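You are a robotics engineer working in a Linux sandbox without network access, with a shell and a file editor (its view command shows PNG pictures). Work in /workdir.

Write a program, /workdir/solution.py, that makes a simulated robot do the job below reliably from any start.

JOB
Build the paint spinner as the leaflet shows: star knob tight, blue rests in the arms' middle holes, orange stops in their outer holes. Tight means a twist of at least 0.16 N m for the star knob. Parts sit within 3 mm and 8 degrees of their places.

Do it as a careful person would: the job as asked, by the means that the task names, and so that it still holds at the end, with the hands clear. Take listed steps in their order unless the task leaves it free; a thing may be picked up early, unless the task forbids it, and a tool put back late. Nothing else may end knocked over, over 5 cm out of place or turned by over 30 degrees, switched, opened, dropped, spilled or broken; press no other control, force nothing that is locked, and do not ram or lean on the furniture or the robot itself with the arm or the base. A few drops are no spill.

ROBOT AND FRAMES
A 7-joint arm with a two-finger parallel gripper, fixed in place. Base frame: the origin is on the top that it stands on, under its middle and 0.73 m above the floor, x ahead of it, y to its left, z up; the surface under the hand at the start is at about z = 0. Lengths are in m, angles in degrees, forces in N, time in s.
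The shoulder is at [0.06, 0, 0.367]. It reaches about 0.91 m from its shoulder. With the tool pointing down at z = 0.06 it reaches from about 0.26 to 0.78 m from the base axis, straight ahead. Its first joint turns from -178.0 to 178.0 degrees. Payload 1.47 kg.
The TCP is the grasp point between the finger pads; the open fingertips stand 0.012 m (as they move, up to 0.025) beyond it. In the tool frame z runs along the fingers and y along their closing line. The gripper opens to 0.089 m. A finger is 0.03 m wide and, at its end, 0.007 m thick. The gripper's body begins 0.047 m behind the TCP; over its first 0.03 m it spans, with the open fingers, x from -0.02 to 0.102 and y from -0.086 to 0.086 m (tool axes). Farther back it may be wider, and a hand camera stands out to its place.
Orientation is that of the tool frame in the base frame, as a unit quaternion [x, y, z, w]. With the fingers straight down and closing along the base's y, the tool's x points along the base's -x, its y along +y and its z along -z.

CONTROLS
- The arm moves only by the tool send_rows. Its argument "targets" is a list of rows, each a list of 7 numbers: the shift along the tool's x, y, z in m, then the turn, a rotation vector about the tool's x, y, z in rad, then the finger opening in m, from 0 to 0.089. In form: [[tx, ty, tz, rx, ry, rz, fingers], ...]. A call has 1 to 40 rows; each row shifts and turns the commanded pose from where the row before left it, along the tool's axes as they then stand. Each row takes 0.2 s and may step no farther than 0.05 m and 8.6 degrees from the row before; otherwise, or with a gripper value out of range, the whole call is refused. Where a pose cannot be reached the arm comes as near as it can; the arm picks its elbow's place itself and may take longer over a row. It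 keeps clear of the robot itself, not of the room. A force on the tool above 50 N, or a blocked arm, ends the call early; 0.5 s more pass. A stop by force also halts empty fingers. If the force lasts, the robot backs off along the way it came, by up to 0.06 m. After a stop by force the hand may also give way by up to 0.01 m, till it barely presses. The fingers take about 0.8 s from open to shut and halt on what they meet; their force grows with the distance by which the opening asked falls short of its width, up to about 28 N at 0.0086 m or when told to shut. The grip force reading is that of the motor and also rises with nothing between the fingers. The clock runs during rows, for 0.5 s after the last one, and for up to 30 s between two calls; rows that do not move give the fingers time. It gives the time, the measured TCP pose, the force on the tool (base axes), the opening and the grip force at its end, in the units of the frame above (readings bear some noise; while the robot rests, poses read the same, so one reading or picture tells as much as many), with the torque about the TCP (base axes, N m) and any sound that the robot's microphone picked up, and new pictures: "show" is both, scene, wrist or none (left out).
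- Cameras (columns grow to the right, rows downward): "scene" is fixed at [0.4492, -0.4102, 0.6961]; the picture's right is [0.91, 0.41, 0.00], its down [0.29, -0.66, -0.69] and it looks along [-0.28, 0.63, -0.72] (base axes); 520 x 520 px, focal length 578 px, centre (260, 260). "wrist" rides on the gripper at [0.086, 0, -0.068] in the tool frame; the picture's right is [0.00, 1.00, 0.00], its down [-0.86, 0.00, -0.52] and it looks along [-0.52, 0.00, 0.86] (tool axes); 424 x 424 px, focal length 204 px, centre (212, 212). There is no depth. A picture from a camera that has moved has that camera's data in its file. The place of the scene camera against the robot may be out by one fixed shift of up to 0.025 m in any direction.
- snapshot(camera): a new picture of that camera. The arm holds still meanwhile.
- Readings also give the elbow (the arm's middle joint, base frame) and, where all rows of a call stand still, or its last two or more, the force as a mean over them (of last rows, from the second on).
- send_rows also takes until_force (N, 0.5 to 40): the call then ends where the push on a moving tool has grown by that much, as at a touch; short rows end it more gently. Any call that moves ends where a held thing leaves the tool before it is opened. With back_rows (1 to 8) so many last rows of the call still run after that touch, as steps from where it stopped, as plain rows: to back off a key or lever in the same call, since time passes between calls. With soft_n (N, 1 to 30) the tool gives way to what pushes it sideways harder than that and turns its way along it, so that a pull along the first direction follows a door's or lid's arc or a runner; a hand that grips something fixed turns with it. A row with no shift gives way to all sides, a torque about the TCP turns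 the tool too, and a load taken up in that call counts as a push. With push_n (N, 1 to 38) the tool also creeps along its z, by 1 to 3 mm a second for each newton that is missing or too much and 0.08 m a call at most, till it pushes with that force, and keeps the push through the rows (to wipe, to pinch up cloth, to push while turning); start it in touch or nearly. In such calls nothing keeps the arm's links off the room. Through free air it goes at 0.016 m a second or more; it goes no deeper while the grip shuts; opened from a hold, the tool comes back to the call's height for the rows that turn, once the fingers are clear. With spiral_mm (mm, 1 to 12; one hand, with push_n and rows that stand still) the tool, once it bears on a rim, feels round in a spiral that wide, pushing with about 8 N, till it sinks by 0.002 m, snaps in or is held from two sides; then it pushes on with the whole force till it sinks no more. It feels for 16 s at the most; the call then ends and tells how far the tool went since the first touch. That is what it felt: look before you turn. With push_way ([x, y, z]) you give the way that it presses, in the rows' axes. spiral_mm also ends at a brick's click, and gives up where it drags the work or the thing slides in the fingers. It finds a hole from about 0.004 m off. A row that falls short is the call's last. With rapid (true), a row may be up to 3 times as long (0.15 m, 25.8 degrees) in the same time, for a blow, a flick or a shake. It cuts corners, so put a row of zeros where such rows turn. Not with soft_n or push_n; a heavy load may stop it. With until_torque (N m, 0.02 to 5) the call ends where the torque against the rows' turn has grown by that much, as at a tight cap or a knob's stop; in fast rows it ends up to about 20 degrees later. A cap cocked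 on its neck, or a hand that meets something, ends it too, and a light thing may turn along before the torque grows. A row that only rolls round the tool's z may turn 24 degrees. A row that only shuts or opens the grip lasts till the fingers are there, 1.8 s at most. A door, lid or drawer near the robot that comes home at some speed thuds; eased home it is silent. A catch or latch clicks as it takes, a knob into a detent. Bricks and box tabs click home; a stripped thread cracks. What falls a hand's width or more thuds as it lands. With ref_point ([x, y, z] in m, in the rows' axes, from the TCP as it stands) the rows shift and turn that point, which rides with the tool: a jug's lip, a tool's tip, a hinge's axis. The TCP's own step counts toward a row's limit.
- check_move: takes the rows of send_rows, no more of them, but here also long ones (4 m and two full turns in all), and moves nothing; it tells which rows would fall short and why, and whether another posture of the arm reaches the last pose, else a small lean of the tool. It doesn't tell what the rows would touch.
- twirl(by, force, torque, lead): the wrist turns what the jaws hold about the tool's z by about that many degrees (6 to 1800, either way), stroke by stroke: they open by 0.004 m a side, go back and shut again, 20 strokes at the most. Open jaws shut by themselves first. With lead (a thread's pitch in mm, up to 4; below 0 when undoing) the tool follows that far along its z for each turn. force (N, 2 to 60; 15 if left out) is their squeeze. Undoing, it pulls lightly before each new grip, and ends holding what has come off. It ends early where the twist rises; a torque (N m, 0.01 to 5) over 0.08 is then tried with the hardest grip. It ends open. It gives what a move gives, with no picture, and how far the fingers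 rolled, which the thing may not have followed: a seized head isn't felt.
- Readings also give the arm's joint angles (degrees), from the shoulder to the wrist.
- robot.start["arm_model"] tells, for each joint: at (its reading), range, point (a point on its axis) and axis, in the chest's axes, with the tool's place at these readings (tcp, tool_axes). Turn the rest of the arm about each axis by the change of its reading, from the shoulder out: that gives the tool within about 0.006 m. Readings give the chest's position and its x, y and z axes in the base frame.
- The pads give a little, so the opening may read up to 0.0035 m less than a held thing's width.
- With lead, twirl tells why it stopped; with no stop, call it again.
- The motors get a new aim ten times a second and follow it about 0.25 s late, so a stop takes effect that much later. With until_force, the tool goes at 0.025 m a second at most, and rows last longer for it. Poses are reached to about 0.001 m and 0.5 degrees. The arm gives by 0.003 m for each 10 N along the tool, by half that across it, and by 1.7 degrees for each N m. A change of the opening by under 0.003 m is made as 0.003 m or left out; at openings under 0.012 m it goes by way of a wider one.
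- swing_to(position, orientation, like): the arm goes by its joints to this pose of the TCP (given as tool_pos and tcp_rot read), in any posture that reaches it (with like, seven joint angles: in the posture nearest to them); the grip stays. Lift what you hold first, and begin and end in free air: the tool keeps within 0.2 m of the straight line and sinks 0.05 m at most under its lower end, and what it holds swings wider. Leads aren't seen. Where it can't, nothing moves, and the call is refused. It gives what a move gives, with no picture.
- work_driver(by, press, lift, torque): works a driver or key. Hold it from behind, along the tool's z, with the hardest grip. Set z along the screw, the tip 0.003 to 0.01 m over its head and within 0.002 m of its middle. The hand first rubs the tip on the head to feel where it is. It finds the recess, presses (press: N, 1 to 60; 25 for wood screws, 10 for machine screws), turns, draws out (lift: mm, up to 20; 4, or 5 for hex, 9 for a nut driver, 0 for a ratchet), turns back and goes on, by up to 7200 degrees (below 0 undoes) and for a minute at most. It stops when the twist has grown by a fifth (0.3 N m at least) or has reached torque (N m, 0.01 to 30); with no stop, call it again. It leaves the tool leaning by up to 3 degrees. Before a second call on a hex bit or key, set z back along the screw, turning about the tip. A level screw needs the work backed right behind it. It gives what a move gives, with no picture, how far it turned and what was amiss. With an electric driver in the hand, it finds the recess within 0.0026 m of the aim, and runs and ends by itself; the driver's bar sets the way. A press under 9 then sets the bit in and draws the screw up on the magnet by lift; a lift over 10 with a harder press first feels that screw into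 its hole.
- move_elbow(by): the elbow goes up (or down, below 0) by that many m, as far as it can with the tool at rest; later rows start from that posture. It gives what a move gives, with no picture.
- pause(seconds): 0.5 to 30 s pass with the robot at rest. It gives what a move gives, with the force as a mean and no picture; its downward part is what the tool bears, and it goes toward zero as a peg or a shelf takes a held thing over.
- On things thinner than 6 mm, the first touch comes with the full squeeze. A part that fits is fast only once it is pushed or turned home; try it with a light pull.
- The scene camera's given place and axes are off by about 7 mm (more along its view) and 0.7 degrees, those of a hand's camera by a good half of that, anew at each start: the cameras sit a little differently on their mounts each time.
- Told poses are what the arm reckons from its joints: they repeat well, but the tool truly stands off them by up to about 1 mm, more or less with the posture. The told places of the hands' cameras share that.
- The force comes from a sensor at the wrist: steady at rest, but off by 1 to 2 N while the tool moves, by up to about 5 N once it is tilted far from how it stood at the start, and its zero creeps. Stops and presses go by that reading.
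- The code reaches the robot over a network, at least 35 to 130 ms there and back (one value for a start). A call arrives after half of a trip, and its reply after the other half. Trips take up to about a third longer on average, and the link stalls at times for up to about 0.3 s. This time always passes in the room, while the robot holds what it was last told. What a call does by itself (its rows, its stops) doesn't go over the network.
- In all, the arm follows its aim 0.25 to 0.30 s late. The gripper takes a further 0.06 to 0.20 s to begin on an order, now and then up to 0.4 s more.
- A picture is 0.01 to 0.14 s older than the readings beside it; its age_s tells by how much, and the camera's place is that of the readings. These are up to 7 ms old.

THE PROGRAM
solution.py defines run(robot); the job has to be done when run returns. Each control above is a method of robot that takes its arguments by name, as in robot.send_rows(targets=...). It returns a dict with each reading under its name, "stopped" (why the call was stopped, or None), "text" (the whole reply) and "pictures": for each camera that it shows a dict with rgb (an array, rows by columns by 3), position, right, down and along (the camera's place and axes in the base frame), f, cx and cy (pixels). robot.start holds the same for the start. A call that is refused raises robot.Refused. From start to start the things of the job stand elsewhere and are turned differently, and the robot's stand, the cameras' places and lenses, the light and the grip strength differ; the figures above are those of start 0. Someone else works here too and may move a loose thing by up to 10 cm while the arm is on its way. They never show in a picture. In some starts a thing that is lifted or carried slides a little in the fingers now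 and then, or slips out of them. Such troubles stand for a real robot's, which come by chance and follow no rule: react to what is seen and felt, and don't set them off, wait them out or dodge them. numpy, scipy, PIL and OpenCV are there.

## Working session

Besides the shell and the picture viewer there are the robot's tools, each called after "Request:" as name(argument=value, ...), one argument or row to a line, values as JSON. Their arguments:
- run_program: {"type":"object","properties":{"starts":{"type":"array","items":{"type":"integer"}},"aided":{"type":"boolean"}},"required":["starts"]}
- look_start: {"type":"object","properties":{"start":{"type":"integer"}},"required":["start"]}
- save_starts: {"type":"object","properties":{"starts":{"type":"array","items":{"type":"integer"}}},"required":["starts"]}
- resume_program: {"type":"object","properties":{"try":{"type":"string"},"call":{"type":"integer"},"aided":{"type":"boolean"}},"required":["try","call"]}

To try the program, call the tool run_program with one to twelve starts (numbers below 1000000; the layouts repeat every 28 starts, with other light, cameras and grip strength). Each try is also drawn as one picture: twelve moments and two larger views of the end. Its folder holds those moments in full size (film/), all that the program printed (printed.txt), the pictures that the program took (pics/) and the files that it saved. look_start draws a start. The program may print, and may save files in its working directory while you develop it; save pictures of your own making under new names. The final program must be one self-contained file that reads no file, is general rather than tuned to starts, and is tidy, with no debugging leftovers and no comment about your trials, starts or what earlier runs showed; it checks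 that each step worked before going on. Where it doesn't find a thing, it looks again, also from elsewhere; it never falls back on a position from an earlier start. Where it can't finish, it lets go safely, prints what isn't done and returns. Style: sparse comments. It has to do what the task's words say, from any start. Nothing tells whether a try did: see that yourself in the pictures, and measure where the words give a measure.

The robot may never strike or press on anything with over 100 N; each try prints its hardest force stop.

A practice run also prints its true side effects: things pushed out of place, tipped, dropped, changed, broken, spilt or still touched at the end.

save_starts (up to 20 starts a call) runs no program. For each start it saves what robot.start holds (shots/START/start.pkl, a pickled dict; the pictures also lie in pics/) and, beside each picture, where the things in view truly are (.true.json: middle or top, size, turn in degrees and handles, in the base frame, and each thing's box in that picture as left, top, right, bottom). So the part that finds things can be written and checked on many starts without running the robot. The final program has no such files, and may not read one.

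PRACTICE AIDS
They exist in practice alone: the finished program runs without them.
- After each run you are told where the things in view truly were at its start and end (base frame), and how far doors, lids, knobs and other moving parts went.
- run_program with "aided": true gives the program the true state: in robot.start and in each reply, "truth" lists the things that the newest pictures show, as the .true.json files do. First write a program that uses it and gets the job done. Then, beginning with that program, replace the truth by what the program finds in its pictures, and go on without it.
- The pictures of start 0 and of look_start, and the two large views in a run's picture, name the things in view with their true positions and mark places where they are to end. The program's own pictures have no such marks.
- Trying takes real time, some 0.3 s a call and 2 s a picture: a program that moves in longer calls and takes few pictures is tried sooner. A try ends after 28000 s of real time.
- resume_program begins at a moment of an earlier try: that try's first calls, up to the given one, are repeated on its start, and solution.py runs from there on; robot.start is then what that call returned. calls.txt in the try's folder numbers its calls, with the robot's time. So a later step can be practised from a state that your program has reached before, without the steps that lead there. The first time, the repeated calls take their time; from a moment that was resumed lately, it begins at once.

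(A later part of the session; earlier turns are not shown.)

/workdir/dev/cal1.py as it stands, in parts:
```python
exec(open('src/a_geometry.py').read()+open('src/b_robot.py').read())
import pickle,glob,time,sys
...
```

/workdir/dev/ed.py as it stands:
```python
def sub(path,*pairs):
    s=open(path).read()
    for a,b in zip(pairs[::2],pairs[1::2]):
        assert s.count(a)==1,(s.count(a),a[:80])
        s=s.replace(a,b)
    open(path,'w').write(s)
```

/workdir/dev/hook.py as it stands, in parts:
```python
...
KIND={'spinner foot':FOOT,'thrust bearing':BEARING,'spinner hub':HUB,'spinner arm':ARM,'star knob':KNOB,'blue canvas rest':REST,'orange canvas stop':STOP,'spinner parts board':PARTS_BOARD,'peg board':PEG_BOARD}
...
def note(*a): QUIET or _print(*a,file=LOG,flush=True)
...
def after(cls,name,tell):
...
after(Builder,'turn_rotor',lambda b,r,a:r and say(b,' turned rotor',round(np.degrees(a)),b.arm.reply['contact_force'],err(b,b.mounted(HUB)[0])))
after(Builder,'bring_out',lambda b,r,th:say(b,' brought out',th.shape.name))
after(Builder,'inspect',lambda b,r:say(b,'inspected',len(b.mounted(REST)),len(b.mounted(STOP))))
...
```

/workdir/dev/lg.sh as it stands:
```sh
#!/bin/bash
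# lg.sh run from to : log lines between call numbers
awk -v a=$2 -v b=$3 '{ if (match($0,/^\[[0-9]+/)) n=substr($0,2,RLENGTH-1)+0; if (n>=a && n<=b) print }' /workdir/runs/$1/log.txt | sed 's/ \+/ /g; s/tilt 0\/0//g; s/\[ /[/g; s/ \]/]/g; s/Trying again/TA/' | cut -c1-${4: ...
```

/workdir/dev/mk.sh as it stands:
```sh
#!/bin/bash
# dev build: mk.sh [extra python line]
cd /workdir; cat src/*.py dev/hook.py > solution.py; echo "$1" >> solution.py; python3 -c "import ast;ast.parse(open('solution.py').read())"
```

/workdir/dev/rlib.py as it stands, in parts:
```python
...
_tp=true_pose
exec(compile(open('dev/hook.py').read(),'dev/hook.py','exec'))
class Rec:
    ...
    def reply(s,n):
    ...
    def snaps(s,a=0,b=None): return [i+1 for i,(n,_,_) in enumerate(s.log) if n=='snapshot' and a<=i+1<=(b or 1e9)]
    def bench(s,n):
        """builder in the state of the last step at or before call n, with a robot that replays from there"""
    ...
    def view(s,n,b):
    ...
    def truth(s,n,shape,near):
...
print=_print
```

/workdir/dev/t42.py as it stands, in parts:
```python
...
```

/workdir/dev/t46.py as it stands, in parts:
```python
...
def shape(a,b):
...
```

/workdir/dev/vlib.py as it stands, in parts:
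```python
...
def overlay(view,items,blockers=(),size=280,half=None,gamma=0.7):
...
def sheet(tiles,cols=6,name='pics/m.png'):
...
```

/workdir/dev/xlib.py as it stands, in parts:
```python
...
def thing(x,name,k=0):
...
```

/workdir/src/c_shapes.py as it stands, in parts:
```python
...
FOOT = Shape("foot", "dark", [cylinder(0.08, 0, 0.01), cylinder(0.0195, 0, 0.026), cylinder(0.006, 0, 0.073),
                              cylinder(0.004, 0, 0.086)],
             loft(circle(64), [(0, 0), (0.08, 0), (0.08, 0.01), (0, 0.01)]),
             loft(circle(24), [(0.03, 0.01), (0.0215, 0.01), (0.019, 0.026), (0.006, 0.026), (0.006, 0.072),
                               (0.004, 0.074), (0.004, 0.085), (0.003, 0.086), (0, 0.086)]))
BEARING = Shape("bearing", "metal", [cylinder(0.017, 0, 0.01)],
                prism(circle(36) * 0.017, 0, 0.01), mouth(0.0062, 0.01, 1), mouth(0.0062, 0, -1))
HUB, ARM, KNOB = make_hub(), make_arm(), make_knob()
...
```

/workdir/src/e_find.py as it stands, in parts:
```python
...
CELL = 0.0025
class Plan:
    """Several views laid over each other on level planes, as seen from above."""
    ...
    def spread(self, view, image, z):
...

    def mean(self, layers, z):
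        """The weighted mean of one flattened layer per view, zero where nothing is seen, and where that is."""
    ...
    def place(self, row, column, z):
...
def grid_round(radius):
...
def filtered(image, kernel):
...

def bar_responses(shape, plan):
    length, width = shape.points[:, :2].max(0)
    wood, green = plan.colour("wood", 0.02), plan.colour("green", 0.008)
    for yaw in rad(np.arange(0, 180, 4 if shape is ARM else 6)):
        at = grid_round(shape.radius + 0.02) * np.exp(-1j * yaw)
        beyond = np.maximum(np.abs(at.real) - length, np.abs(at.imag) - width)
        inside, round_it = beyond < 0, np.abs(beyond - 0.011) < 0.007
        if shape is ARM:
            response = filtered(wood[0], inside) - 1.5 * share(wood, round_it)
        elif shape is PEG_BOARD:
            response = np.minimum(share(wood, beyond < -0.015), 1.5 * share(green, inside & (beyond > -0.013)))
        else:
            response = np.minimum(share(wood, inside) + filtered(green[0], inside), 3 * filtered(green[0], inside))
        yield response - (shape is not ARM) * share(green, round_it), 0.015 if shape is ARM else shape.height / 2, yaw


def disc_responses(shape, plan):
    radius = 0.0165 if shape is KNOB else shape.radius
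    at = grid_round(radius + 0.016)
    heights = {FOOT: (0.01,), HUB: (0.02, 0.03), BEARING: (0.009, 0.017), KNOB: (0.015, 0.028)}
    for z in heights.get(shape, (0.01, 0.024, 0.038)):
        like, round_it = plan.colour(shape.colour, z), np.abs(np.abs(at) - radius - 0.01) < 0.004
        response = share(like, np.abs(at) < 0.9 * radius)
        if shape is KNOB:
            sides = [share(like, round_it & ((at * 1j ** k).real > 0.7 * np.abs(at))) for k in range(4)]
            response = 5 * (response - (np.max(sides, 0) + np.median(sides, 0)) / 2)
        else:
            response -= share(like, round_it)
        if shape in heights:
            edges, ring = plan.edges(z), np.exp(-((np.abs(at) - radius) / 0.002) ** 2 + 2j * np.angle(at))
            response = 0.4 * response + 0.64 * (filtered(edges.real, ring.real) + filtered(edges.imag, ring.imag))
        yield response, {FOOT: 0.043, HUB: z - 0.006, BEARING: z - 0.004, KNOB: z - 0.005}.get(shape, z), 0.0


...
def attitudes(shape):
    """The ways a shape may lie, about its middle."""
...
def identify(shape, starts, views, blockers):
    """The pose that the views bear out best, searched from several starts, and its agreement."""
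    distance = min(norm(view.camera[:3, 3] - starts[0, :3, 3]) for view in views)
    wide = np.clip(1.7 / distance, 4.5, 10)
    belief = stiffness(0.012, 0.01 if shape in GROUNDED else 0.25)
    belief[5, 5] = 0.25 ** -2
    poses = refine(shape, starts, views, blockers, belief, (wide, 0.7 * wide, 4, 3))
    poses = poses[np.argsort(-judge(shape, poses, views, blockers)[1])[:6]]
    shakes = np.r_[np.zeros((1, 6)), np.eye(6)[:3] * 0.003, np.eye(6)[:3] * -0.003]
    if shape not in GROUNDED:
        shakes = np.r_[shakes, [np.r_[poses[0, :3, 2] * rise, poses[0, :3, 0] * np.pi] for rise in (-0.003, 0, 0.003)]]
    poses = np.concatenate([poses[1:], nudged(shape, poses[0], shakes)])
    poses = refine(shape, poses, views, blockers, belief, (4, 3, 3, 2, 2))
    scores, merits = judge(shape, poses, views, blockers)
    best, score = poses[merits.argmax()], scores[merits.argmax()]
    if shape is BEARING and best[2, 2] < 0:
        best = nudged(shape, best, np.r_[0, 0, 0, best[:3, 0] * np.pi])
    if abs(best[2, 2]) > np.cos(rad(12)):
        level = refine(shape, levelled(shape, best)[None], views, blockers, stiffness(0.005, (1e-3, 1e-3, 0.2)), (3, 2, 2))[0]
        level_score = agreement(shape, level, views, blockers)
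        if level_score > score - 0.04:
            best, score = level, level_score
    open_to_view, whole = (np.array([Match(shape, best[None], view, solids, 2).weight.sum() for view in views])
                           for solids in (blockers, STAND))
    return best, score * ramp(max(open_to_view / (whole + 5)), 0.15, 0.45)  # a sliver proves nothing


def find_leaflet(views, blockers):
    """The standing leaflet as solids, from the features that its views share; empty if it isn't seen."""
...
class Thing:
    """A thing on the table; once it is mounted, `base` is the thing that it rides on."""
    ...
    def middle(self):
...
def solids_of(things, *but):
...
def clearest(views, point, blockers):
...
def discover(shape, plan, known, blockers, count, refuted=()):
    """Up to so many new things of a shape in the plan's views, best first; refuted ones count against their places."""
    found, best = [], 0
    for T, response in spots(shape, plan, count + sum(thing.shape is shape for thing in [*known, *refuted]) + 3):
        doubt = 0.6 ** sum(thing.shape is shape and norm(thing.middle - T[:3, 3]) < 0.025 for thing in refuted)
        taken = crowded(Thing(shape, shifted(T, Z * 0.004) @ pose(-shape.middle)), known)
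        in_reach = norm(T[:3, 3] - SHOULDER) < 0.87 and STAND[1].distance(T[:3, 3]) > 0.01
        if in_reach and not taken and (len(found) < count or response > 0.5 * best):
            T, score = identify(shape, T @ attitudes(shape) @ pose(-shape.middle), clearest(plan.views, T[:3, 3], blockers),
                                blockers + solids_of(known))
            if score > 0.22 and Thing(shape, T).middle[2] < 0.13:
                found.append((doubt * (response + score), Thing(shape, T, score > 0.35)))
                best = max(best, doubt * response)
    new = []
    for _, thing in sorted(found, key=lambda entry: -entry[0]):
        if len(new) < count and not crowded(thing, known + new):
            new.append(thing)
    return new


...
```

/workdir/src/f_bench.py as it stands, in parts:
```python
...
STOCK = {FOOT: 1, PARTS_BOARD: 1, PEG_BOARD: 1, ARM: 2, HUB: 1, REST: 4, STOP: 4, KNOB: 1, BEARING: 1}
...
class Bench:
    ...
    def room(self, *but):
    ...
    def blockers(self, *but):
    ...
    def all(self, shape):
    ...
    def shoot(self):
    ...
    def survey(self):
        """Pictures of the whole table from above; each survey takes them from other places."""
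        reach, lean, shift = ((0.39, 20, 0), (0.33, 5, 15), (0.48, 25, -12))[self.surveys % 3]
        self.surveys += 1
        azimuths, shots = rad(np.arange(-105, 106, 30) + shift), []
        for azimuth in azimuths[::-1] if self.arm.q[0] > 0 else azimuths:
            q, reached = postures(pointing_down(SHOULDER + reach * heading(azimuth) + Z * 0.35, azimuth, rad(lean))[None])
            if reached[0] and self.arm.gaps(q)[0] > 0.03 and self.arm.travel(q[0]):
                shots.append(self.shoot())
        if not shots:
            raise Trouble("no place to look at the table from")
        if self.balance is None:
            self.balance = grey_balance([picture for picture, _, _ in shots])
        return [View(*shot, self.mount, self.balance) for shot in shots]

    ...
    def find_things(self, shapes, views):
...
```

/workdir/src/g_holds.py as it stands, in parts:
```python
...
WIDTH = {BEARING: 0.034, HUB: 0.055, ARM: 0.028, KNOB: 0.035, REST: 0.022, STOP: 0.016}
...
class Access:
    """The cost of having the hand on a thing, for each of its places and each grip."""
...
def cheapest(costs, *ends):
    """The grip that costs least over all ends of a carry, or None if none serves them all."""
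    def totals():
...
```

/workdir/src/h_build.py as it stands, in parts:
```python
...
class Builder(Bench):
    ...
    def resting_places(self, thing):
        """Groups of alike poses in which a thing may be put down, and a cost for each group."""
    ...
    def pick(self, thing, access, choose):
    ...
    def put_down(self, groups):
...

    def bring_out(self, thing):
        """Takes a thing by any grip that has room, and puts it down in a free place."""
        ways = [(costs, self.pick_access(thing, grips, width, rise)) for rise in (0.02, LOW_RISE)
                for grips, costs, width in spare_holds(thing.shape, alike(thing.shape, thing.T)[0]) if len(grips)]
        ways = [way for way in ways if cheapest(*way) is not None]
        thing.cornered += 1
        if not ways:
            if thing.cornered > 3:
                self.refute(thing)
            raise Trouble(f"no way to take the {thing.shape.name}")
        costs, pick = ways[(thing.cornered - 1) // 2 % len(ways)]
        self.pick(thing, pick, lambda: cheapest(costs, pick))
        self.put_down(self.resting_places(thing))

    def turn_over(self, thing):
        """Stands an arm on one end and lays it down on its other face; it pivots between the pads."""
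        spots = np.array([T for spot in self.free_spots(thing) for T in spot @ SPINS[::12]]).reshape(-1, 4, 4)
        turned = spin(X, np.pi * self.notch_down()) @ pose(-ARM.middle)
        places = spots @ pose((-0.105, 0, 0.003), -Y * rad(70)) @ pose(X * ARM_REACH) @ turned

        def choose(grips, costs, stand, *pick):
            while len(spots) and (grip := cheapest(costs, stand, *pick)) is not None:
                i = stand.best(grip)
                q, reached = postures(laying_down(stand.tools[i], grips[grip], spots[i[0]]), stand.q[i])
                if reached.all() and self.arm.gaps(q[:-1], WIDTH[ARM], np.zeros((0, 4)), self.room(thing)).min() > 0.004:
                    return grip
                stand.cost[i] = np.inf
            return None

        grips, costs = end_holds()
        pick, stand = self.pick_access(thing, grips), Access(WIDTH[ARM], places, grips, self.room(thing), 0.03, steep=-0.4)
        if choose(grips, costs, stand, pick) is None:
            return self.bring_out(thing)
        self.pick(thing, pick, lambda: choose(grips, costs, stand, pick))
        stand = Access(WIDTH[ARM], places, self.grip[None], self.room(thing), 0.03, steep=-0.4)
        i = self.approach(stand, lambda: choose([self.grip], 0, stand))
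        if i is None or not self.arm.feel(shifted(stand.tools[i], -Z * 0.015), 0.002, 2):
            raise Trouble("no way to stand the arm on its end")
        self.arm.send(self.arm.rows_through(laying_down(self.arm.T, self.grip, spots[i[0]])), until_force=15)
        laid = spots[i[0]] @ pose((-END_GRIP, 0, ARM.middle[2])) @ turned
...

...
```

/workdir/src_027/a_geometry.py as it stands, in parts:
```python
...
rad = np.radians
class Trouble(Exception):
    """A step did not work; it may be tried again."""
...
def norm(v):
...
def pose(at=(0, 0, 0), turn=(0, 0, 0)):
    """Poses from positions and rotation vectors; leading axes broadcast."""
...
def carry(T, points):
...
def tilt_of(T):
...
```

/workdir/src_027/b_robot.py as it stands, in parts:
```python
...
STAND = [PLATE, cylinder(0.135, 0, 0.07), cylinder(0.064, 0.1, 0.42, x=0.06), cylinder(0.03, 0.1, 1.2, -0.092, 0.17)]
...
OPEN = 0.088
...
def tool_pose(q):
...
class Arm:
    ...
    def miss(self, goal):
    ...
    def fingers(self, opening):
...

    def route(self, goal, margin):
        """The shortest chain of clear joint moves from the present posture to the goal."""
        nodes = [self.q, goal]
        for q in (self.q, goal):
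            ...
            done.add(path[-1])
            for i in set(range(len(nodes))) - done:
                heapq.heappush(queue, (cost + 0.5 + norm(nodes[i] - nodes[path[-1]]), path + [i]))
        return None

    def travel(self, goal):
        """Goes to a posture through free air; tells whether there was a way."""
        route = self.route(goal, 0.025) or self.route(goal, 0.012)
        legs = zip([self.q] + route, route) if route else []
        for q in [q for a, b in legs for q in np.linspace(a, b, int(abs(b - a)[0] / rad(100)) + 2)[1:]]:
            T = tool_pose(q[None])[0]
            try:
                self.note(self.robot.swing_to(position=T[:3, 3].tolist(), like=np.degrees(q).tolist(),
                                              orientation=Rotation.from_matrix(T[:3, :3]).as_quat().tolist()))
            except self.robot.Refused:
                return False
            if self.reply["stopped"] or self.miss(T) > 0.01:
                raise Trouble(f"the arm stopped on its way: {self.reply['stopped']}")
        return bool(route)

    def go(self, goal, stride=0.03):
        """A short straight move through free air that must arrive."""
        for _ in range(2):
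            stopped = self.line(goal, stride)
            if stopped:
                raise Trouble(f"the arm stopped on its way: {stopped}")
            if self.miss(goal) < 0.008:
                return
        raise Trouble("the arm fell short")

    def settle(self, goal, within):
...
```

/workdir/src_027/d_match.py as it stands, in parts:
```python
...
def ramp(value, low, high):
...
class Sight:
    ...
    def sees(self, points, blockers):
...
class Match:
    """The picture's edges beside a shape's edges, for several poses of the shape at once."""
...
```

View /workdir/pics/m.png

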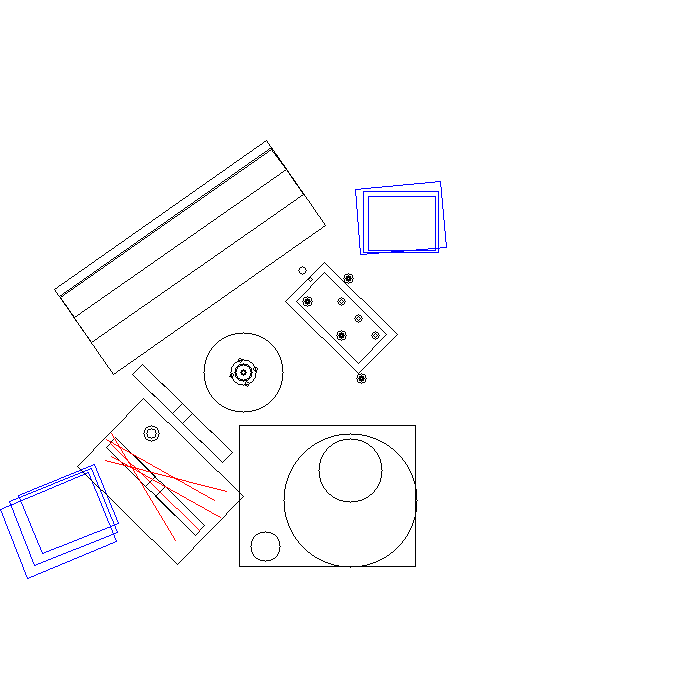

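```bash
cd /workdir && export OMP_NUM_THREADS=1 OPENBLAS_NUM_THREADS=1; for d in runs/026_* runs/027_*; do echo -n "$(basename $d):$(grep -c 'turned over' $d/log.txt)/$(grep -c 'brought out' $d/log.txt)/$(grep -c 'put down' $d/log.txt) "; done; python3 - <<'E'
exec(open('dev/ed.py').read())
sub('src/b_robot.py',
'''    def route(self, goal, margin):
        """The shortest chain of clear joint moves from the present posture to the goal."""
''','''    def route(self, goal, margin, refused=()):
        """The shortest chain of clear joint moves to the goal that has no leg like a refused one."""
''',
'''            for i in set(range(len(nodes))) - done:
                heapq.heappush(queue, (cost + 0.5 + norm(nodes[i] - nodes[path[-1]]), path + [i]))
        return None

    def travel(self, goal):
        """Goes to a posture through free air; tells whether there was a way."""
        route = self.route(goal, 0.025) or self.route(goal, 0.012)
        legs = zip([self.q] + route, route) if route else []
        for q in [q for a, b in legs for q in np.linspace(a, b, int(abs(b - a)[0] / rad(100)) + 2)[1:]]:
            T = tool_pose(q[None])[0]
            try:
                self.note(self.robot.swing_to(position=T[:3, 3].tolist(), like=np.degrees(q).tolist(),
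                                              orientation=Rotation.from_matrix(T[:3, :3]).as_quat().tolist()))
            except self.robot.Refused:
                return False
            if self.reply["stopped"] or self.miss(T) > 0.01:
                raise Trouble(f"the arm stopped on its way: {self.reply['stopped']}")
        return bool(route)
''','''            for i in set(range(len(nodes))) - done:
                leg = np.array([nodes[path[-1]], nodes[i]])
                if all(norm(leg - other).sum() > 0.4 * norm(other[1] - other[0]) for other in refused):
                    heapq.heappush(queue, (cost + 0.5 + norm(leg[1] - leg[0]), path + [i]))
        return None

    def swing(self, goal):
        """One joint move; tells whether the robot took it."""
        for q in np.linspace(self.q, goal, int(abs(goal - self.q)[0] / rad(100)) + 2)[1:]:
            T = tool_pose(q[None])[0]
            try:
                self.note(self.robot.swing_to(position=T[:3, 3].tolist(), like=np.degrees(q).tolist(),
                                              orientation=Rotation.from_matrix(T[:3, :3]).as_quat().tolist()))
            except self.robot.Refused:
                return False
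            if self.reply["stopped"] or self.miss(T) > 0.01:
                raise Trouble(f"the arm stopped on its way: {self.reply['stopped']}")
        return True

    def travel(self, goal):
        """Goes to a posture through free air; tells whether there was a way."""
        refused = []
        while len(refused) < 4 and (route := self.route(goal, 0.025, refused) or self.route(goal, 0.012, refused)):
            barred = next((q for q in route if not self.swing(q)), None)
            if barred is None:
                return True
            refused.append(np.array([self.q, barred]))
        return False
''')
sub('src/h_build.py',
'''    def bring_out(self, thing):
        """Takes a thing by any grip that has room, and puts it down in a free place."""
''','''    def bring_out(self, thing, groups):
        """Takes a thing by any grip that has room, and puts it down in one of the groups of poses."""
''',
'''        self.pick(thing, pick, lambda: cheapest(costs, pick))
        self.put_down(self.resting_places(thing))
''','''        self.pick(thing, pick, lambda: cheapest(costs, pick))
        self.put_down(groups)
''',
'''        if choose(grips, costs, stand, pick) is None:
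            return self.bring_out(thing)
''','''        if choose(grips, costs, stand, pick) is None:
            groups = self.resting_places(thing)
            for poses, _ in groups:
                if poses[0, 2, 2] * thing.T[2, 2] > 0.7 and choose(grips, costs, stand, Access(WIDTH[ARM], poses, grips, self.room(thing), 0.02)) is not None:
                    return self.bring_out(thing, [(other, 10 * (other is not poses)) for other, _ in groups])
            raise Trouble("no room to turn the arm over")
''',
'''                self.bring_out(thing)
''','''                self.bring_out(thing, self.resting_places(thing))
''')
sub('dev/hook.py',"after(Builder,'bring_out',lambda b,r,th:","after(Builder,'bring_out',lambda b,r,th,g:")
E
```

```text
026_start33:0/0/0 026_start34:0/0/0 026_start36:0/0/0 026_start38:0/0/1 026_start39:0/0/1 026_start40:0/0/0 026_start43:0/0/1 026_start45:0/0/0 026_start46:0/0/0 026_start49:0/0/0 027_start28:0/0/0 027_start30:0/0/0 027_start52:0/0/0 027_start53:0/0/0 027_start54:0/0/0 027_start55:0/0/0 
```

```bash
cd /workdir && export OMP_NUM_THREADS=1 OPENBLAS_NUM_THREADS=1; dev/lg.sh 032_start41 131 330 | grep -vE "spinner|inspected" | head -50; cat > dev/t48.py <<'E'
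exec(open('dev/rlib.py').read())
np.set_printoptions(precision=1)
r=Rec('032_start41'); b=r.bench(200)
tiles=[]
for n in r.snaps(135,170):
    v=r.view(n,b)
    try: tT=r.truth(n,HUB,np.array([.43,0,.02]))
    except Exception: continue
    if v.sees(tT[None,:3,3]+Z*0.01,[])[0]: tiles.append(overlay(v,[(HUB,tT)],[],half=50))
print([t for t in r.log[r.snaps(135,170)[-1]-1][2]['truth'] if 'hub' in t['name']])
sheet(tiles[:10],5)
E
python3 dev/t48.py
```

```text
[131 206s] DROPPED hub [438.5 -28.6 177.7]
>>> TA: test drop
[159 242s] stock {} leaflet 3 cloths 6
[163 254s] identify hub 2 0.09 err [-120.3 -165.1 -0.2] tilt 91/90 yaw 18.9 true [440. 254. 27.]
>>> TA: the hub is not where it was
[185 289s] stock {} leaflet 3 cloths 6
[189 305s] identify hub 2 0.11 err [389. -482.8 3.6] tilt 126/90 yaw -39.2 true [440. 254. 27.]
>>> TA: the hub is not where it was
[212 339s] stock {} leaflet 3 cloths 3
>>> TA: the hub is not where it was
[237 389s] stock {'hub': 0} leaflet 3 cloths 6
>>> TA: a hub is missing
[259 433s] stock {} leaflet 3 cloths 6
[264 451s] identify hub 2 0.10 err [374. -479.4 2.] tilt 120/90 yaw -31.0 true [440. 254. 27.]
>>> TA: the hub is not where it was
[287 489s] stock {} leaflet 3 cloths 3
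[291 510s] identify hub 2 0.10 err [177.3 -489.8 -1.9] tilt 117/90 yaw 20.2 true [440. 254. 27.]
>>> TA: the hub is not where it was
[315 547s] stock {} leaflet 3 cloths 6
[319 569s] identify hub 2 0.54 err [0.6 -0.3 1.] tilt 90/90 yaw -0.9 true [440. 254. 27.]
[322 575s] identify hub 3 0.57 err [-0.4 -0.6 0.4] tilt 90/90 yaw -0.4 true [440. 254. 27.]
[326 580s] confirm err [-0.5 0.6 1.] tilt 90/90 yaw -0.3 true [440. 254. 27.]
[{'name': 'spinner hub', 'centre': [0.44, 0.254, 0.027], 'size': [0.055, 0.055, 0.031], 'yaw': 28.0, 'tilt': 90, 'foot_top_z': [-0.011, 0.066]}]
```

View /workdir/pics/m.png

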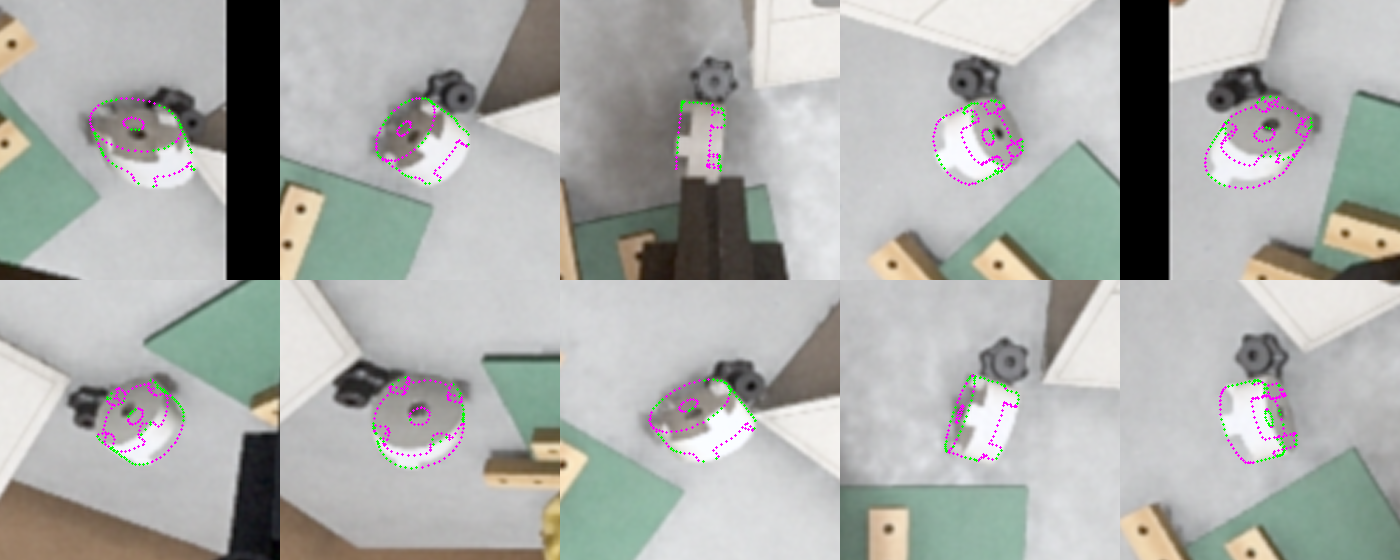

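```bash
cd /workdir && export OMP_NUM_THREADS=1 OPENBLAS_NUM_THREADS=1; cat > dev/t49.py <<'E'
exec(open('dev/rlib.py').read())
np.set_printoptions(precision=0)
r=Rec('032_start41'); ks=[k for k in sorted(r.states) if 130<k<300]; print(ks)
_id=identify
def identify(shape,starts,views,blockers):
    out=_id(shape,starts,views,blockers); print('    ',carry(out[0],shape.middle[None])[0]*1000,round(np.degrees(tilt_of(out[0]))),round(out[1],2),end=''); return out
_sp=spots
def spots(shape,plan,count):
    out=_sp(shape,plan,12); print('\n',[(tuple(int(v) for v in T[:2,3]*1000),round(float(x),2)) for T,x in out]); return out[:count]
for k in ks[:5]:
    b=r.bench(k); views=[r.view(n,b) for n in r.snaps(k,k+18)][:8]
    plan=Plan(views,STAND+b.leaflet)
    known=[t for t in b.things if t.shape is not HUB]
    t0=time.time(); f=discover(HUB,plan,known,STAND+b.leaflet,1); print('\n  =>',[t.middle*1000 for t in f],round(time.time()-t0,1))
E
python3 dev/t49.py
```

```text
[134, 163, 189, 212, 237, 264, 291]

 [((437, -27), 0.38), ((395, 92), 0.36), ((107, 460), 0.3), ((319, 654), 0.29), ((815, -437), 0.29), ((262, 275), 0.27), ((809, -232), 0.27), ((400, -62), 0.26), ((442, 247), 0.26), ((464, -74), 0.25), ((34, 365), 0.25), ((-260, 812), 0.25)]
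     [391.  86.  31.] 121 0.2     [103. 462.  15.] 160 0.17     [323. 653.  16.] 161 0.11
  => [] 5.5

 [((204, 2), 0.43), ((820, -229), 0.41), ((314, 654), 0.35), ((437, -27), 0.31), ((175, 230), 0.29), ((-220, 122), 0.29), ((654, -219), 0.28), ((250, 305), 0.28), ((-132, 637), 0.27), ((287, 337), 0.27), ((367, 89), 0.26), ((387, -32), 0.26)]
     [203.   6.  14.] 52 0.63     [ 828. -229.   23.] 118 0.33     [318. 653.  22.] 85 0.12
  => [array([203.,   6.,  14.])] 3.1

 [((667, -255), 0.47), ((654, -287), 0.34), ((-225, 122), 0.33), ((585, -287), 0.32), ((827, -232), 0.32), ((434, -27), 0.31), ((114, 82), 0.31), ((247, 305), 0.31), ((622, -245), 0.28), ((109, -117), 0.28), ((835, -157), 0.27), ((362, 295), 0.27)]
     [ 668. -258.   29.] 132 0.21     [ 649. -292.    9.] 180 0.17     [-213.  129.   16.] 180 0.31     [ 587. -287.   13.] 167 0.12
  => [array([-213.,  129.,   16.])] 5.0

 [((322, 657), 0.4), ((437, -27), 0.36), ((-65, 657), 0.3), ((387, 89), 0.3), ((295, 345), 0.29), ((552, -102), 0.29), ((392, -47), 0.29), ((462, -77), 0.28), ((187, 362), 0.28), ((809, -232), 0.27), ((442, 247), 0.27), ((815, -437), 0.26)]
     [330. 656.  27.] 112 0.24     [-60. 654.  13.] 180 0.27     [389.  90.  15.] 0 0.09
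  => [array([330., 656.,  27.])] 4.2

 [((817, -229), 0.4), ((317, 654), 0.35), ((437, -27), 0.31), ((250, 305), 0.31), ((552, -102), 0.3), ((654, -219), 0.29), ((170, 227), 0.28), ((387, -25), 0.27), ((-127, 632), 0.27), ((-220, 122), 0.27), ((287, 337), 0.26), ((592, -157), 0.26)]
     [ 826. -229.   23.] 118 0.36     [322. 658.  19.] 124 0.2     [250. 305.   5.] 180 0.15
  => [array([ 826., -229.,   23.])] 4.5
```

```bash
cd /workdir && export OMP_NUM_THREADS=1 OPENBLAS_NUM_THREADS=1; cat > dev/t50.py <<'E'
exec(open('dev/rlib.py').read())
np.set_printoptions(precision=0)
r=Rec('032_start41'); ks=[k for k in sorted(r.states) if 130<k<300]
def rolled(shape,plan,z,half,th):
    edges=plan.edges(z)
    for yaw in rad(np.arange(0,180,15)):
        at=grid_round(half+0.012)*np.exp(-1j*yaw)
        ends=np.exp(-((np.abs(at.real)-half)/0.002)**2)*(np.abs(at.imag)<th)
        faces=np.exp(-((np.abs(at.imag)-th)/0.002)**2)*(np.abs(at.real)<half*0.8)
        k=(ends-faces)*np.exp(2j*yaw)
        yield 0.64*(filtered(edges.real,k.real)*np.abs(k.real).sum()+filtered(edges.imag,k.imag+1e-12)*np.abs(k.imag).sum())/np.abs(k).sum()*1.6
tiles=[]
for k in ks:
    b=r.bench(k); views=[r.view(n,b) for n in r.snaps(k,k+18)][:8]
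    plan=Plan(views,STAND+b.leaflet); row=[]
    for z in (0.03,0.04,0.05):
        best=np.max(list(rolled(HUB,plan,z,0.0275,0.012)),0)
        c,rw=((np.array([.44,.254])-plan.low)/CELL).astype(int); v=best[rw-4:rw+5,c-4:c+5].max()
        peaks=(best==cv2.dilate(best,np.ones((17,17))))&(best>v); row.append((round(float(v),2),int(peaks.sum())))
    print(k,row)
    ims=[plan.mean([plan.spread(v,v.fine[...,ch].copy(),0.03) for v in views],0.03)[0] for ch in range(3)]
    tiles.append(cv2.resize(np.clip(np.dstack(ims),0,255).astype('u1')[rw-35:rw+35,c-35:c+35],None,fx=3,fy=3))
sheet(tiles,7)
E
python3 dev/t50.py
```

```text
134 [(0.23, 38), (0.28, 22), (0.34, 2)]
163 [(0.32, 10), (0.31, 3), (0.4, 0)]
189 [(0.32, 10), (0.37, 2), (0.4, 1)]
212 [(0.28, 29), (0.3, 22), (0.36, 3)]
237 [(0.32, 9), (0.32, 3), (0.39, 0)]
264 [(0.31, 13), (0.36, 3), (0.4, 1)]
291 [(0.28, 30), (0.29, 25), (0.36, 6)]
```

View /workdir/pics/m.png

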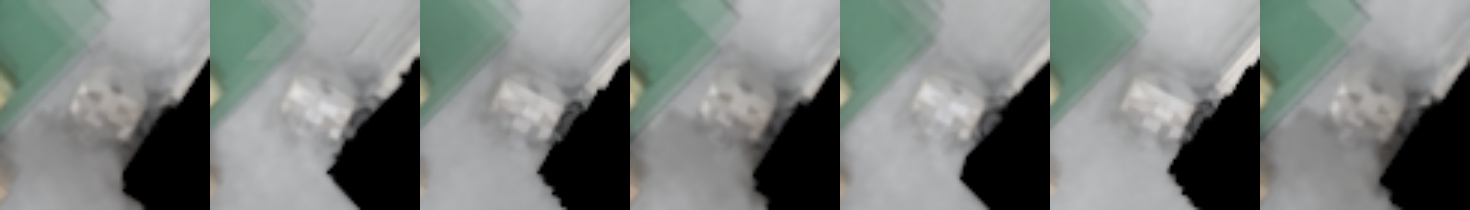

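```bash
cd /workdir && export OMP_NUM_THREADS=1 OPENBLAS_NUM_THREADS=1; python3 - <<'E'
exec(open('dev/ed.py').read())
sub('src/e_find.py',
'''def bar_responses(shape, plan):''','''def edge_share(edges, outline):
    """How well edge directions agree with an outline that is given in the same way."""
    return sum(filtered(part(edges), part(outline)) * np.abs(part(outline)).sum()
               for part in (np.real, np.imag)) / np.abs(outline).sum()


def bar_responses(shape, plan):''',
'''            edges, ring = plan.edges(z), np.exp(-((np.abs(at) - radius) / 0.002) ** 2 + 2j * np.angle(at))
            response = 0.4 * response + 0.64 * (filtered(edges.real, ring.real) + filtered(edges.imag, ring.imag))
        yield response, {FOOT: 0.043, HUB: z - 0.006, BEARING: z - 0.004, KNOB: z - 0.005}.get(shape, z), 0.0
''','''            ring = np.exp(-((np.abs(at) - radius) / 0.002) ** 2 + 2j * np.angle(at))
            response = 0.4 * response + edge_share(plan.edges(z), ring)
        yield response, {FOOT: 0.043, HUB: z - 0.006, BEARING: z - 0.004, KNOB: z - 0.005}.get(shape, z), 0.0
    if shape in (HUB, BEARING):  # rolled onto its rim
        edges, half = plan.edges(1.8 * radius), min(shape.height / 2, 0.012)
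        for yaw in rad(np.arange(7.5, 180, 15)):
            along, across = np.abs([(at / np.exp(1j * yaw)).real, (at / np.exp(1j * yaw)).imag])
            ends = np.exp(-((along - radius) / 0.002) ** 2) * (across < half)
            faces = np.exp(-((across - half) / 0.002) ** 2) * (along < 0.8 * radius)
            yield edge_share(edges, (ends - faces) * np.exp(2j * yaw)), radius, 0.0
''',
'''    for T, response in spots(shape, plan, count + sum(thing.shape is shape for thing in [*known, *refuted]) + 3):
''','''    likely = count + sum(thing.shape is shape for thing in [*known, *refuted]) + 3
    for rank, (T, response) in enumerate(spots(shape, plan, likely + 7)):
        if rank >= likely and sum(score > 0.45 for _, score, _ in found) >= count:
            break
''',
'''                found.append((doubt * (response + score), Thing(shape, T, score > 0.35)))
''','''                found.append((doubt * (response + score), doubt * score, Thing(shape, T, score > 0.35)))
''',
'''    for _, thing in sorted(found''','''    for _, _, thing in sorted(found''')
E
sed -i 's/out=_sp(shape,plan,12)/out=_sp(shape,plan,count)/' dev/t49.py; python3 dev/t49.py
```

```text
[134, 163, 189, 212, 237, 264, 291]

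 [((437, -27), 0.38), ((24, 357), 0.38), ((395, 92), 0.36), ((-195, 692), 0.31), ((557, 457), 0.31), ((107, 460), 0.3), ((319, 654), 0.29), ((815, -437), 0.29), ((-175, 660), 0.29), ((797, -339), 0.29), ((442, 250), 0.29)]
     [ 28. 352.  35.] 130 0.24     [391.  86.  31.] 121 0.2     [-201.  693.   30.] 91 0.33     [561. 458.  28.] 109 0.14     [103. 462.  15.] 160 0.17     [323. 653.  16.] 161 0.11     [-180.  660.   32.] 59 0.31     [ 794. -338.   34.] 89 0.05     [440. 254.  27.] 90 0.61
  => [array([440., 254.,  27.])] 10.6

 [((204, 2), 0.43), ((820, -229), 0.41), ((314, 654), 0.35), ((439, 247), 0.34), ((769, -265), 0.32), ((-107, 632), 0.32), ((-197, 154), 0.31), ((437, -27), 0.31), ((-85, 600), 0.3), ((175, 230), 0.29), ((-220, 122), 0.29)]
     [203.   6.  14.] 52 0.63     [ 828. -229.   23.] 118 0.33     [318. 653.  22.] 85 0.12     [440. 254.  26.] 90 0.59
  => [array([203.,   6.,  14.])] 5.0

 [((667, -255), 0.47), ((747, -252), 0.45), ((797, -219), 0.41), ((437, 247), 0.37), ((847, -172), 0.35), ((847, -262), 0.34), ((654, -287), 0.34), ((-225, 122), 0.33), ((317, -530), 0.33), ((585, -287), 0.32), ((815, -252), 0.31)]
     [ 668. -258.   29.] 132 0.21     [ 748. -250.   29.] 129 0.04     [ 801. -223.   29.] 67 0.09     [439. 254.  27.] 89 0.61
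  => [array([439., 254.,  27.])] 4.4

 [((322, 657), 0.4), ((24, 357), 0.37), ((437, -27), 0.36), ((442, 250), 0.33), ((-27, 660), 0.32), ((-10, 625), 0.32), ((212, 367), 0.31), ((214, 319), 0.31), ((-65, 657), 0.3), ((387, 89), 0.3), ((557, 457), 0.3)]
     [330. 656.  27.] 112 0.24     [ 27. 352.  33.] 131 0.23     [440. 254.  27.] 89 0.63
  => [array([440., 254.,  27.])] 5.0

 [((817, -229), 0.4), ((317, 654), 0.35), ((439, 250), 0.35), ((-107, 632), 0.33), ((250, 305), 0.31), ((437, -27), 0.31), ((552, -102), 0.29), ((-195, 157), 0.29), ((-85, 600), 0.29), ((654, -219), 0.28), ((769, -265), 0.28)]
     [ 826. -229.   23.] 118 0.36     [322. 658.  19.] 124 0.2     [440. 254.  27.] 90 0.6     [-111.  631.   29.] 91 0.34
  => [array([440., 254.,  27.])] 5.6
```

```bash
cd /workdir && export OMP_NUM_THREADS=1 OPENBLAS_NUM_THREADS=1; python3 - <<'E'
exec(open('dev/ed.py').read())
sub('src/e_find.py',
'''    open_to_view, whole = (np.array([Match(shape, best[None], view, solids, 2).weight.sum() for view in views])
                           for solids in (blockers, STAND))
    return best, score * ramp(max(open_to_view / (whole + 5)), 0.15, 0.45)  # a sliver proves nothing
''','''    in_view = max(view.sees(carry(best, shape.points), blockers).mean() for view in views)
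    return best, score * ramp(in_view, 0.1, 0.35)  # a sliver proves nothing
''')
E
cat > dev/t51.py <<'E'
# regression: first stock-taking on recorded runs against the truth
exec(open('dev/rlib.py').read())
np.set_printoptions(precision=0)
QUIET=True
names=sorted(os.path.basename(os.path.dirname(f)) for f in glob.glob('runs/0[23]*/rec.pkl'))
seen={}
for nm in names:
    if int(nm[:3])>=22: seen.setdefault(int(nm.split('start')[1]),nm)
for s,nm in sorted(seen.items())[int(sys.argv[1])::2]:
    r=Rec(nm); ks=[k for k in sorted(r.states) if k>0]
    if not ks or 0 not in r.states: continue
    b=r.bench(ks[0]); ns=r.snaps(0,19)[:8]; views=[r.view(n,b) for n in ns]
    truth={}
    for n in ns:
        for t in r.log[n-1][2]['truth']:
            if t['name'] in KIND: truth[t['name'],tuple(np.round(t['centre'],2))]=t
    b.leaflet=find_leaflet(views,STAND); b.things=[]; t0=time.time(); b.find_things(STOCK,views); row=[]
    for th in b.things:
        e=min([norm(th.middle-t['centre']) for t in truth.values() if KIND[t['name']] is th.shape]+[9])
        share=max(v.sees(carry(th.T,th.shape.points),b.blockers(th)).mean() for v in views)
        if e>0.008 or not th.sure or share<0.4: row.append(f'{th.shape.name} e{e*1000:.0f} {th.sure} sh{share:.2f}')
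    print(s,len(b.things),f'{time.time()-t0:.0f}s',row,flush=True)
E
python3 dev/t51.py 0 > /tmp/a.txt & python3 dev/t51.py 1 > /tmp/b.txt; wait; cat /tmp/a.txt /tmp/b.txt; python3 dev/t42.py 2>&1 | grep "^bearing start" ; python3 dev/t49.py | grep "=>"
```

```text
3 16 28s []
4 16 28s []
bearing start [ 27.5 515.   13. ] -> [ 25.9 517.7   6.7] 14 0.28 [-27.7] [[ 81.5 272.8]]
bearing start [  5. 560.  17.] -> [  7.5 560.   16.5] 52 0.07 [-71.6] [[ 16.3 219.9]]
bearing start [-192.5  -40.    17. ] -> [-195.3  -39.5   20.4] 87 0.52 [14.1] [[35.3 52.9]]
  => [array([440., 254.,  27.])] 10.7
  => [array([203.,   6.,  14.])] 5.4
  => [array([439., 254.,  27.])] 5.5
  => [array([440., 254.,  27.])] 5.8
  => [array([440., 254.,  27.])] 5.8Traceback (most recent call last):
  File "/workdir/dev/t51.py", line 17, in <module>
    b.leaflet=find_leaflet(views,STAND); b.things=[]; t0=time.time(); b.find_things(STOCK,views); row=[]
                                                                      ~~~~~~~~~~~~~^^^^^^^^^^^^^
  File "src/f_bench.py", line 125, in find_things
    self.things += discover(shape, plan, self.things, STAND + self.leaflet, missing, self.refuted)
                   ~~~~~~~~^^^^^^^^^^^^^^^^^^^^^^^^^^^^^^^^^^^^^^^^^^^^^^^^^^^^^^^^^^^^^^^^^^^^^^^
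  File "src/e_find.py", line 289, in discover
    for rank, (T, response) in enumerate(spots(shape, plan, likely + 7)):
                                         ~~~~~^^^^^^^^^^^^^^^^^^^^^^^^^
  File "src/e_find.py", line 115, in spots
    for response, z, yaw in (bar_responses if shape.turns == 2 else disc_responses)(shape, plan):
                            ~~~~~~~~~~~~~~~~~~~~~~~~~~~~~~~~~~~~~~~~~~~~~~~~~~~~~~~^^^^^^^^^^^^^
  File "src/e_find.py", line 93, in disc_responses
    response = share(like, np.abs(at) < 0.9 * radius)
TypeError: 'numpy.float64' object is not callable
Traceback (most recent call last):
  File "/workdir/dev/t51.py", line 17, in <module>
    b.leaflet=find_leaflet(views,STAND); b.things=[]; t0=time.time(); b.find_things(STOCK,views); row=[]
                                                                      ~~~~~~~~~~~~~^^^^^^^^^^^^^
  File "src/f_bench.py", line 125, in find_things
    self.things += discover(shape, plan, self.things, STAND + self.leaflet, missing, self.refuted)
                   ~~~~~~~~^^^^^^^^^^^^^^^^^^^^^^^^^^^^^^^^^^^^^^^^^^^^^^^^^^^^^^^^^^^^^^^^^^^^^^^
  File "src/e_find.py", line 289, in discover
    for rank, (T, response) in enumerate(spots(shape, plan, likely + 7)):
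                                         ~~~~~^^^^^^^^^^^^^^^^^^^^^^^^^
  File "src/e_find.py", line 115, in spots
    for response, z, yaw in (bar_responses if shape.turns == 2 else disc_responses)(shape, plan):
                            ~~~~~~~~~~~~~~~~~~~~~~~~~~~~~~~~~~~~~~~~~~~~~~~~~~~~~~~^^^^^^^^^^^^^
  File "src/e_find.py", line 93, in disc_responses
    response = share(like, np.abs(at) < 0.9 * radius)
TypeError: 'numpy.float64' object is not callable
```

```bash
cd /workdir && export OMP_NUM_THREADS=1 OPENBLAS_NUM_THREADS=1; sed -i 's/share=max/shr=max/; s/or share</or shr</; s/sh{share/sh{shr/' dev/t51.py; cat > dev/t52.py <<'E'
exec(open('dev/rlib.py').read())
np.set_printoptions(precision=2)
tiles=[]
for nm,k,shape,at in (('032_start41',163,HUB,(0.204,0.002,0.014)),('032_start37',78,BEARING,(-0.1925,-0.04,0.017))):
    r=Rec(nm); b=r.bench(k); views=[r.view(n,b) for n in r.snaps(k,k+18)][:8]
    bl=STAND+b.leaflet; vs=clearest(views,np.array(at),bl); bl=bl+solids_of([t for t in b.things if t.shape is not shape])
    T,s=identify(shape,pose(at)@attitudes(shape)@pose(-shape.middle),vs,bl)
    print(s,[(round(v.sees(carry(T,shape.points),bl).mean(),2),Match(shape,T[None],v,bl,2).totals(1).T) for v in vs])
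    tiles+=[overlay(v,[(shape,T)],bl,half=40) for v in vs]
sheet(tiles,4)
E
python3 dev/t52.py
```

```text
0.5283021636406039 [(np.float64(0.31), array([[122.6 , 179.81]])), (np.float64(0.0), array([[0, 0]])), (np.float64(0.0), array([[0, 0]])), (np.float64(0.0), array([[0, 0]]))]
0.518812994530414 [(np.float64(0.99), array([[35.17, 52.78]])), (np.float64(0.0), array([[0, 0]])), (np.float64(0.0), array([[0, 0]])), (np.float64(0.0), array([[0, 0]]))]
```

View /workdir/pics/m.png

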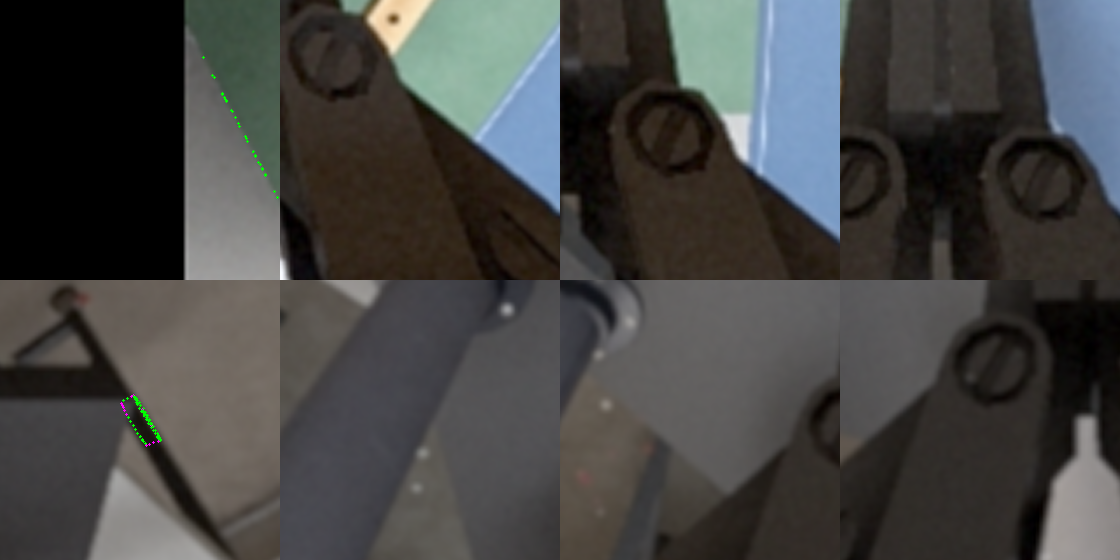

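```bash
cd /workdir && export OMP_NUM_THREADS=1 OPENBLAS_NUM_THREADS=1; python3 - <<'E'
exec(open('dev/ed.py').read())
sub('src/e_find.py',
'''    in_view = max(view.sees(carry(best, shape.points), blockers).mean() for view in views)
    return best, score * ramp(in_view, 0.1, 0.35)  # a sliver proves nothing
''','''    witnesses = sum(ramp(view.sees(carry(best, shape.points), blockers).mean(), 0.15, 0.4) for view in views)
    return best, score * min(1, witnesses / 2)  # slivers and single views prove little
''')
sub('src/f_bench.py',
'''                shots.append(self.shoot())
''','''                if self.arm.order < OPEN:
                    self.arm.fingers(OPEN)
                shots.append(self.shoot())
''')
E
python3 dev/t51.py 0 > /tmp/a.txt & python3 dev/t51.py 1 > /tmp/b.txt; wait; cat /tmp/a.txt /tmp/b.txt | tr '\n' ';'; echo; python3 dev/t42.py 2>&1 | grep "^bearing " ; python3 dev/t49.py | grep "=>"
```

```text
3 16 34s [];7 16 33s [];16 16 38s [];20 16 33s ['blue rest e4 False sh1.00', 'blue rest e8 False sh0.43'];29 16 29s [];33 16 28s [];36 16 33s [];38 16 34s [];40 16 35s [];42 16 34s [];44 16 29s [];46 16 30s [];51 16 31s [];53 16 24s [];55 16 22s [];4 16 33s [];9 16 32s [];19 16 39s [];22 16 37s [];28 16 32s [];30 16 34s [];34 16 31s [];37 16 30s [];39 16 29s [];41 16 31s [];43 16 26s [];45 16 25s [];49 16 26s [];52 16 27s [];54 16 25s [];
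  => [array([440., 254.,  27.])] 11.0
  => [array([440., 254.,  26.])] 4.8
  => [array([439., 254.,  27.])] 4.8
  => [array([440., 254.,  27.])] 3.6
  => [array([440., 254.,  27.])] 3.7
```

```bash
cd /workdir && cp -r src src_033 && dev/mk.sh "DROPS={'blue rest':1,'arm':2,'hub':1,'bearing':1,'star knob':1,'orange stop':1}; STOP_AT=1800; DROP_FROM=0.3"
```

```text
(no output)
```

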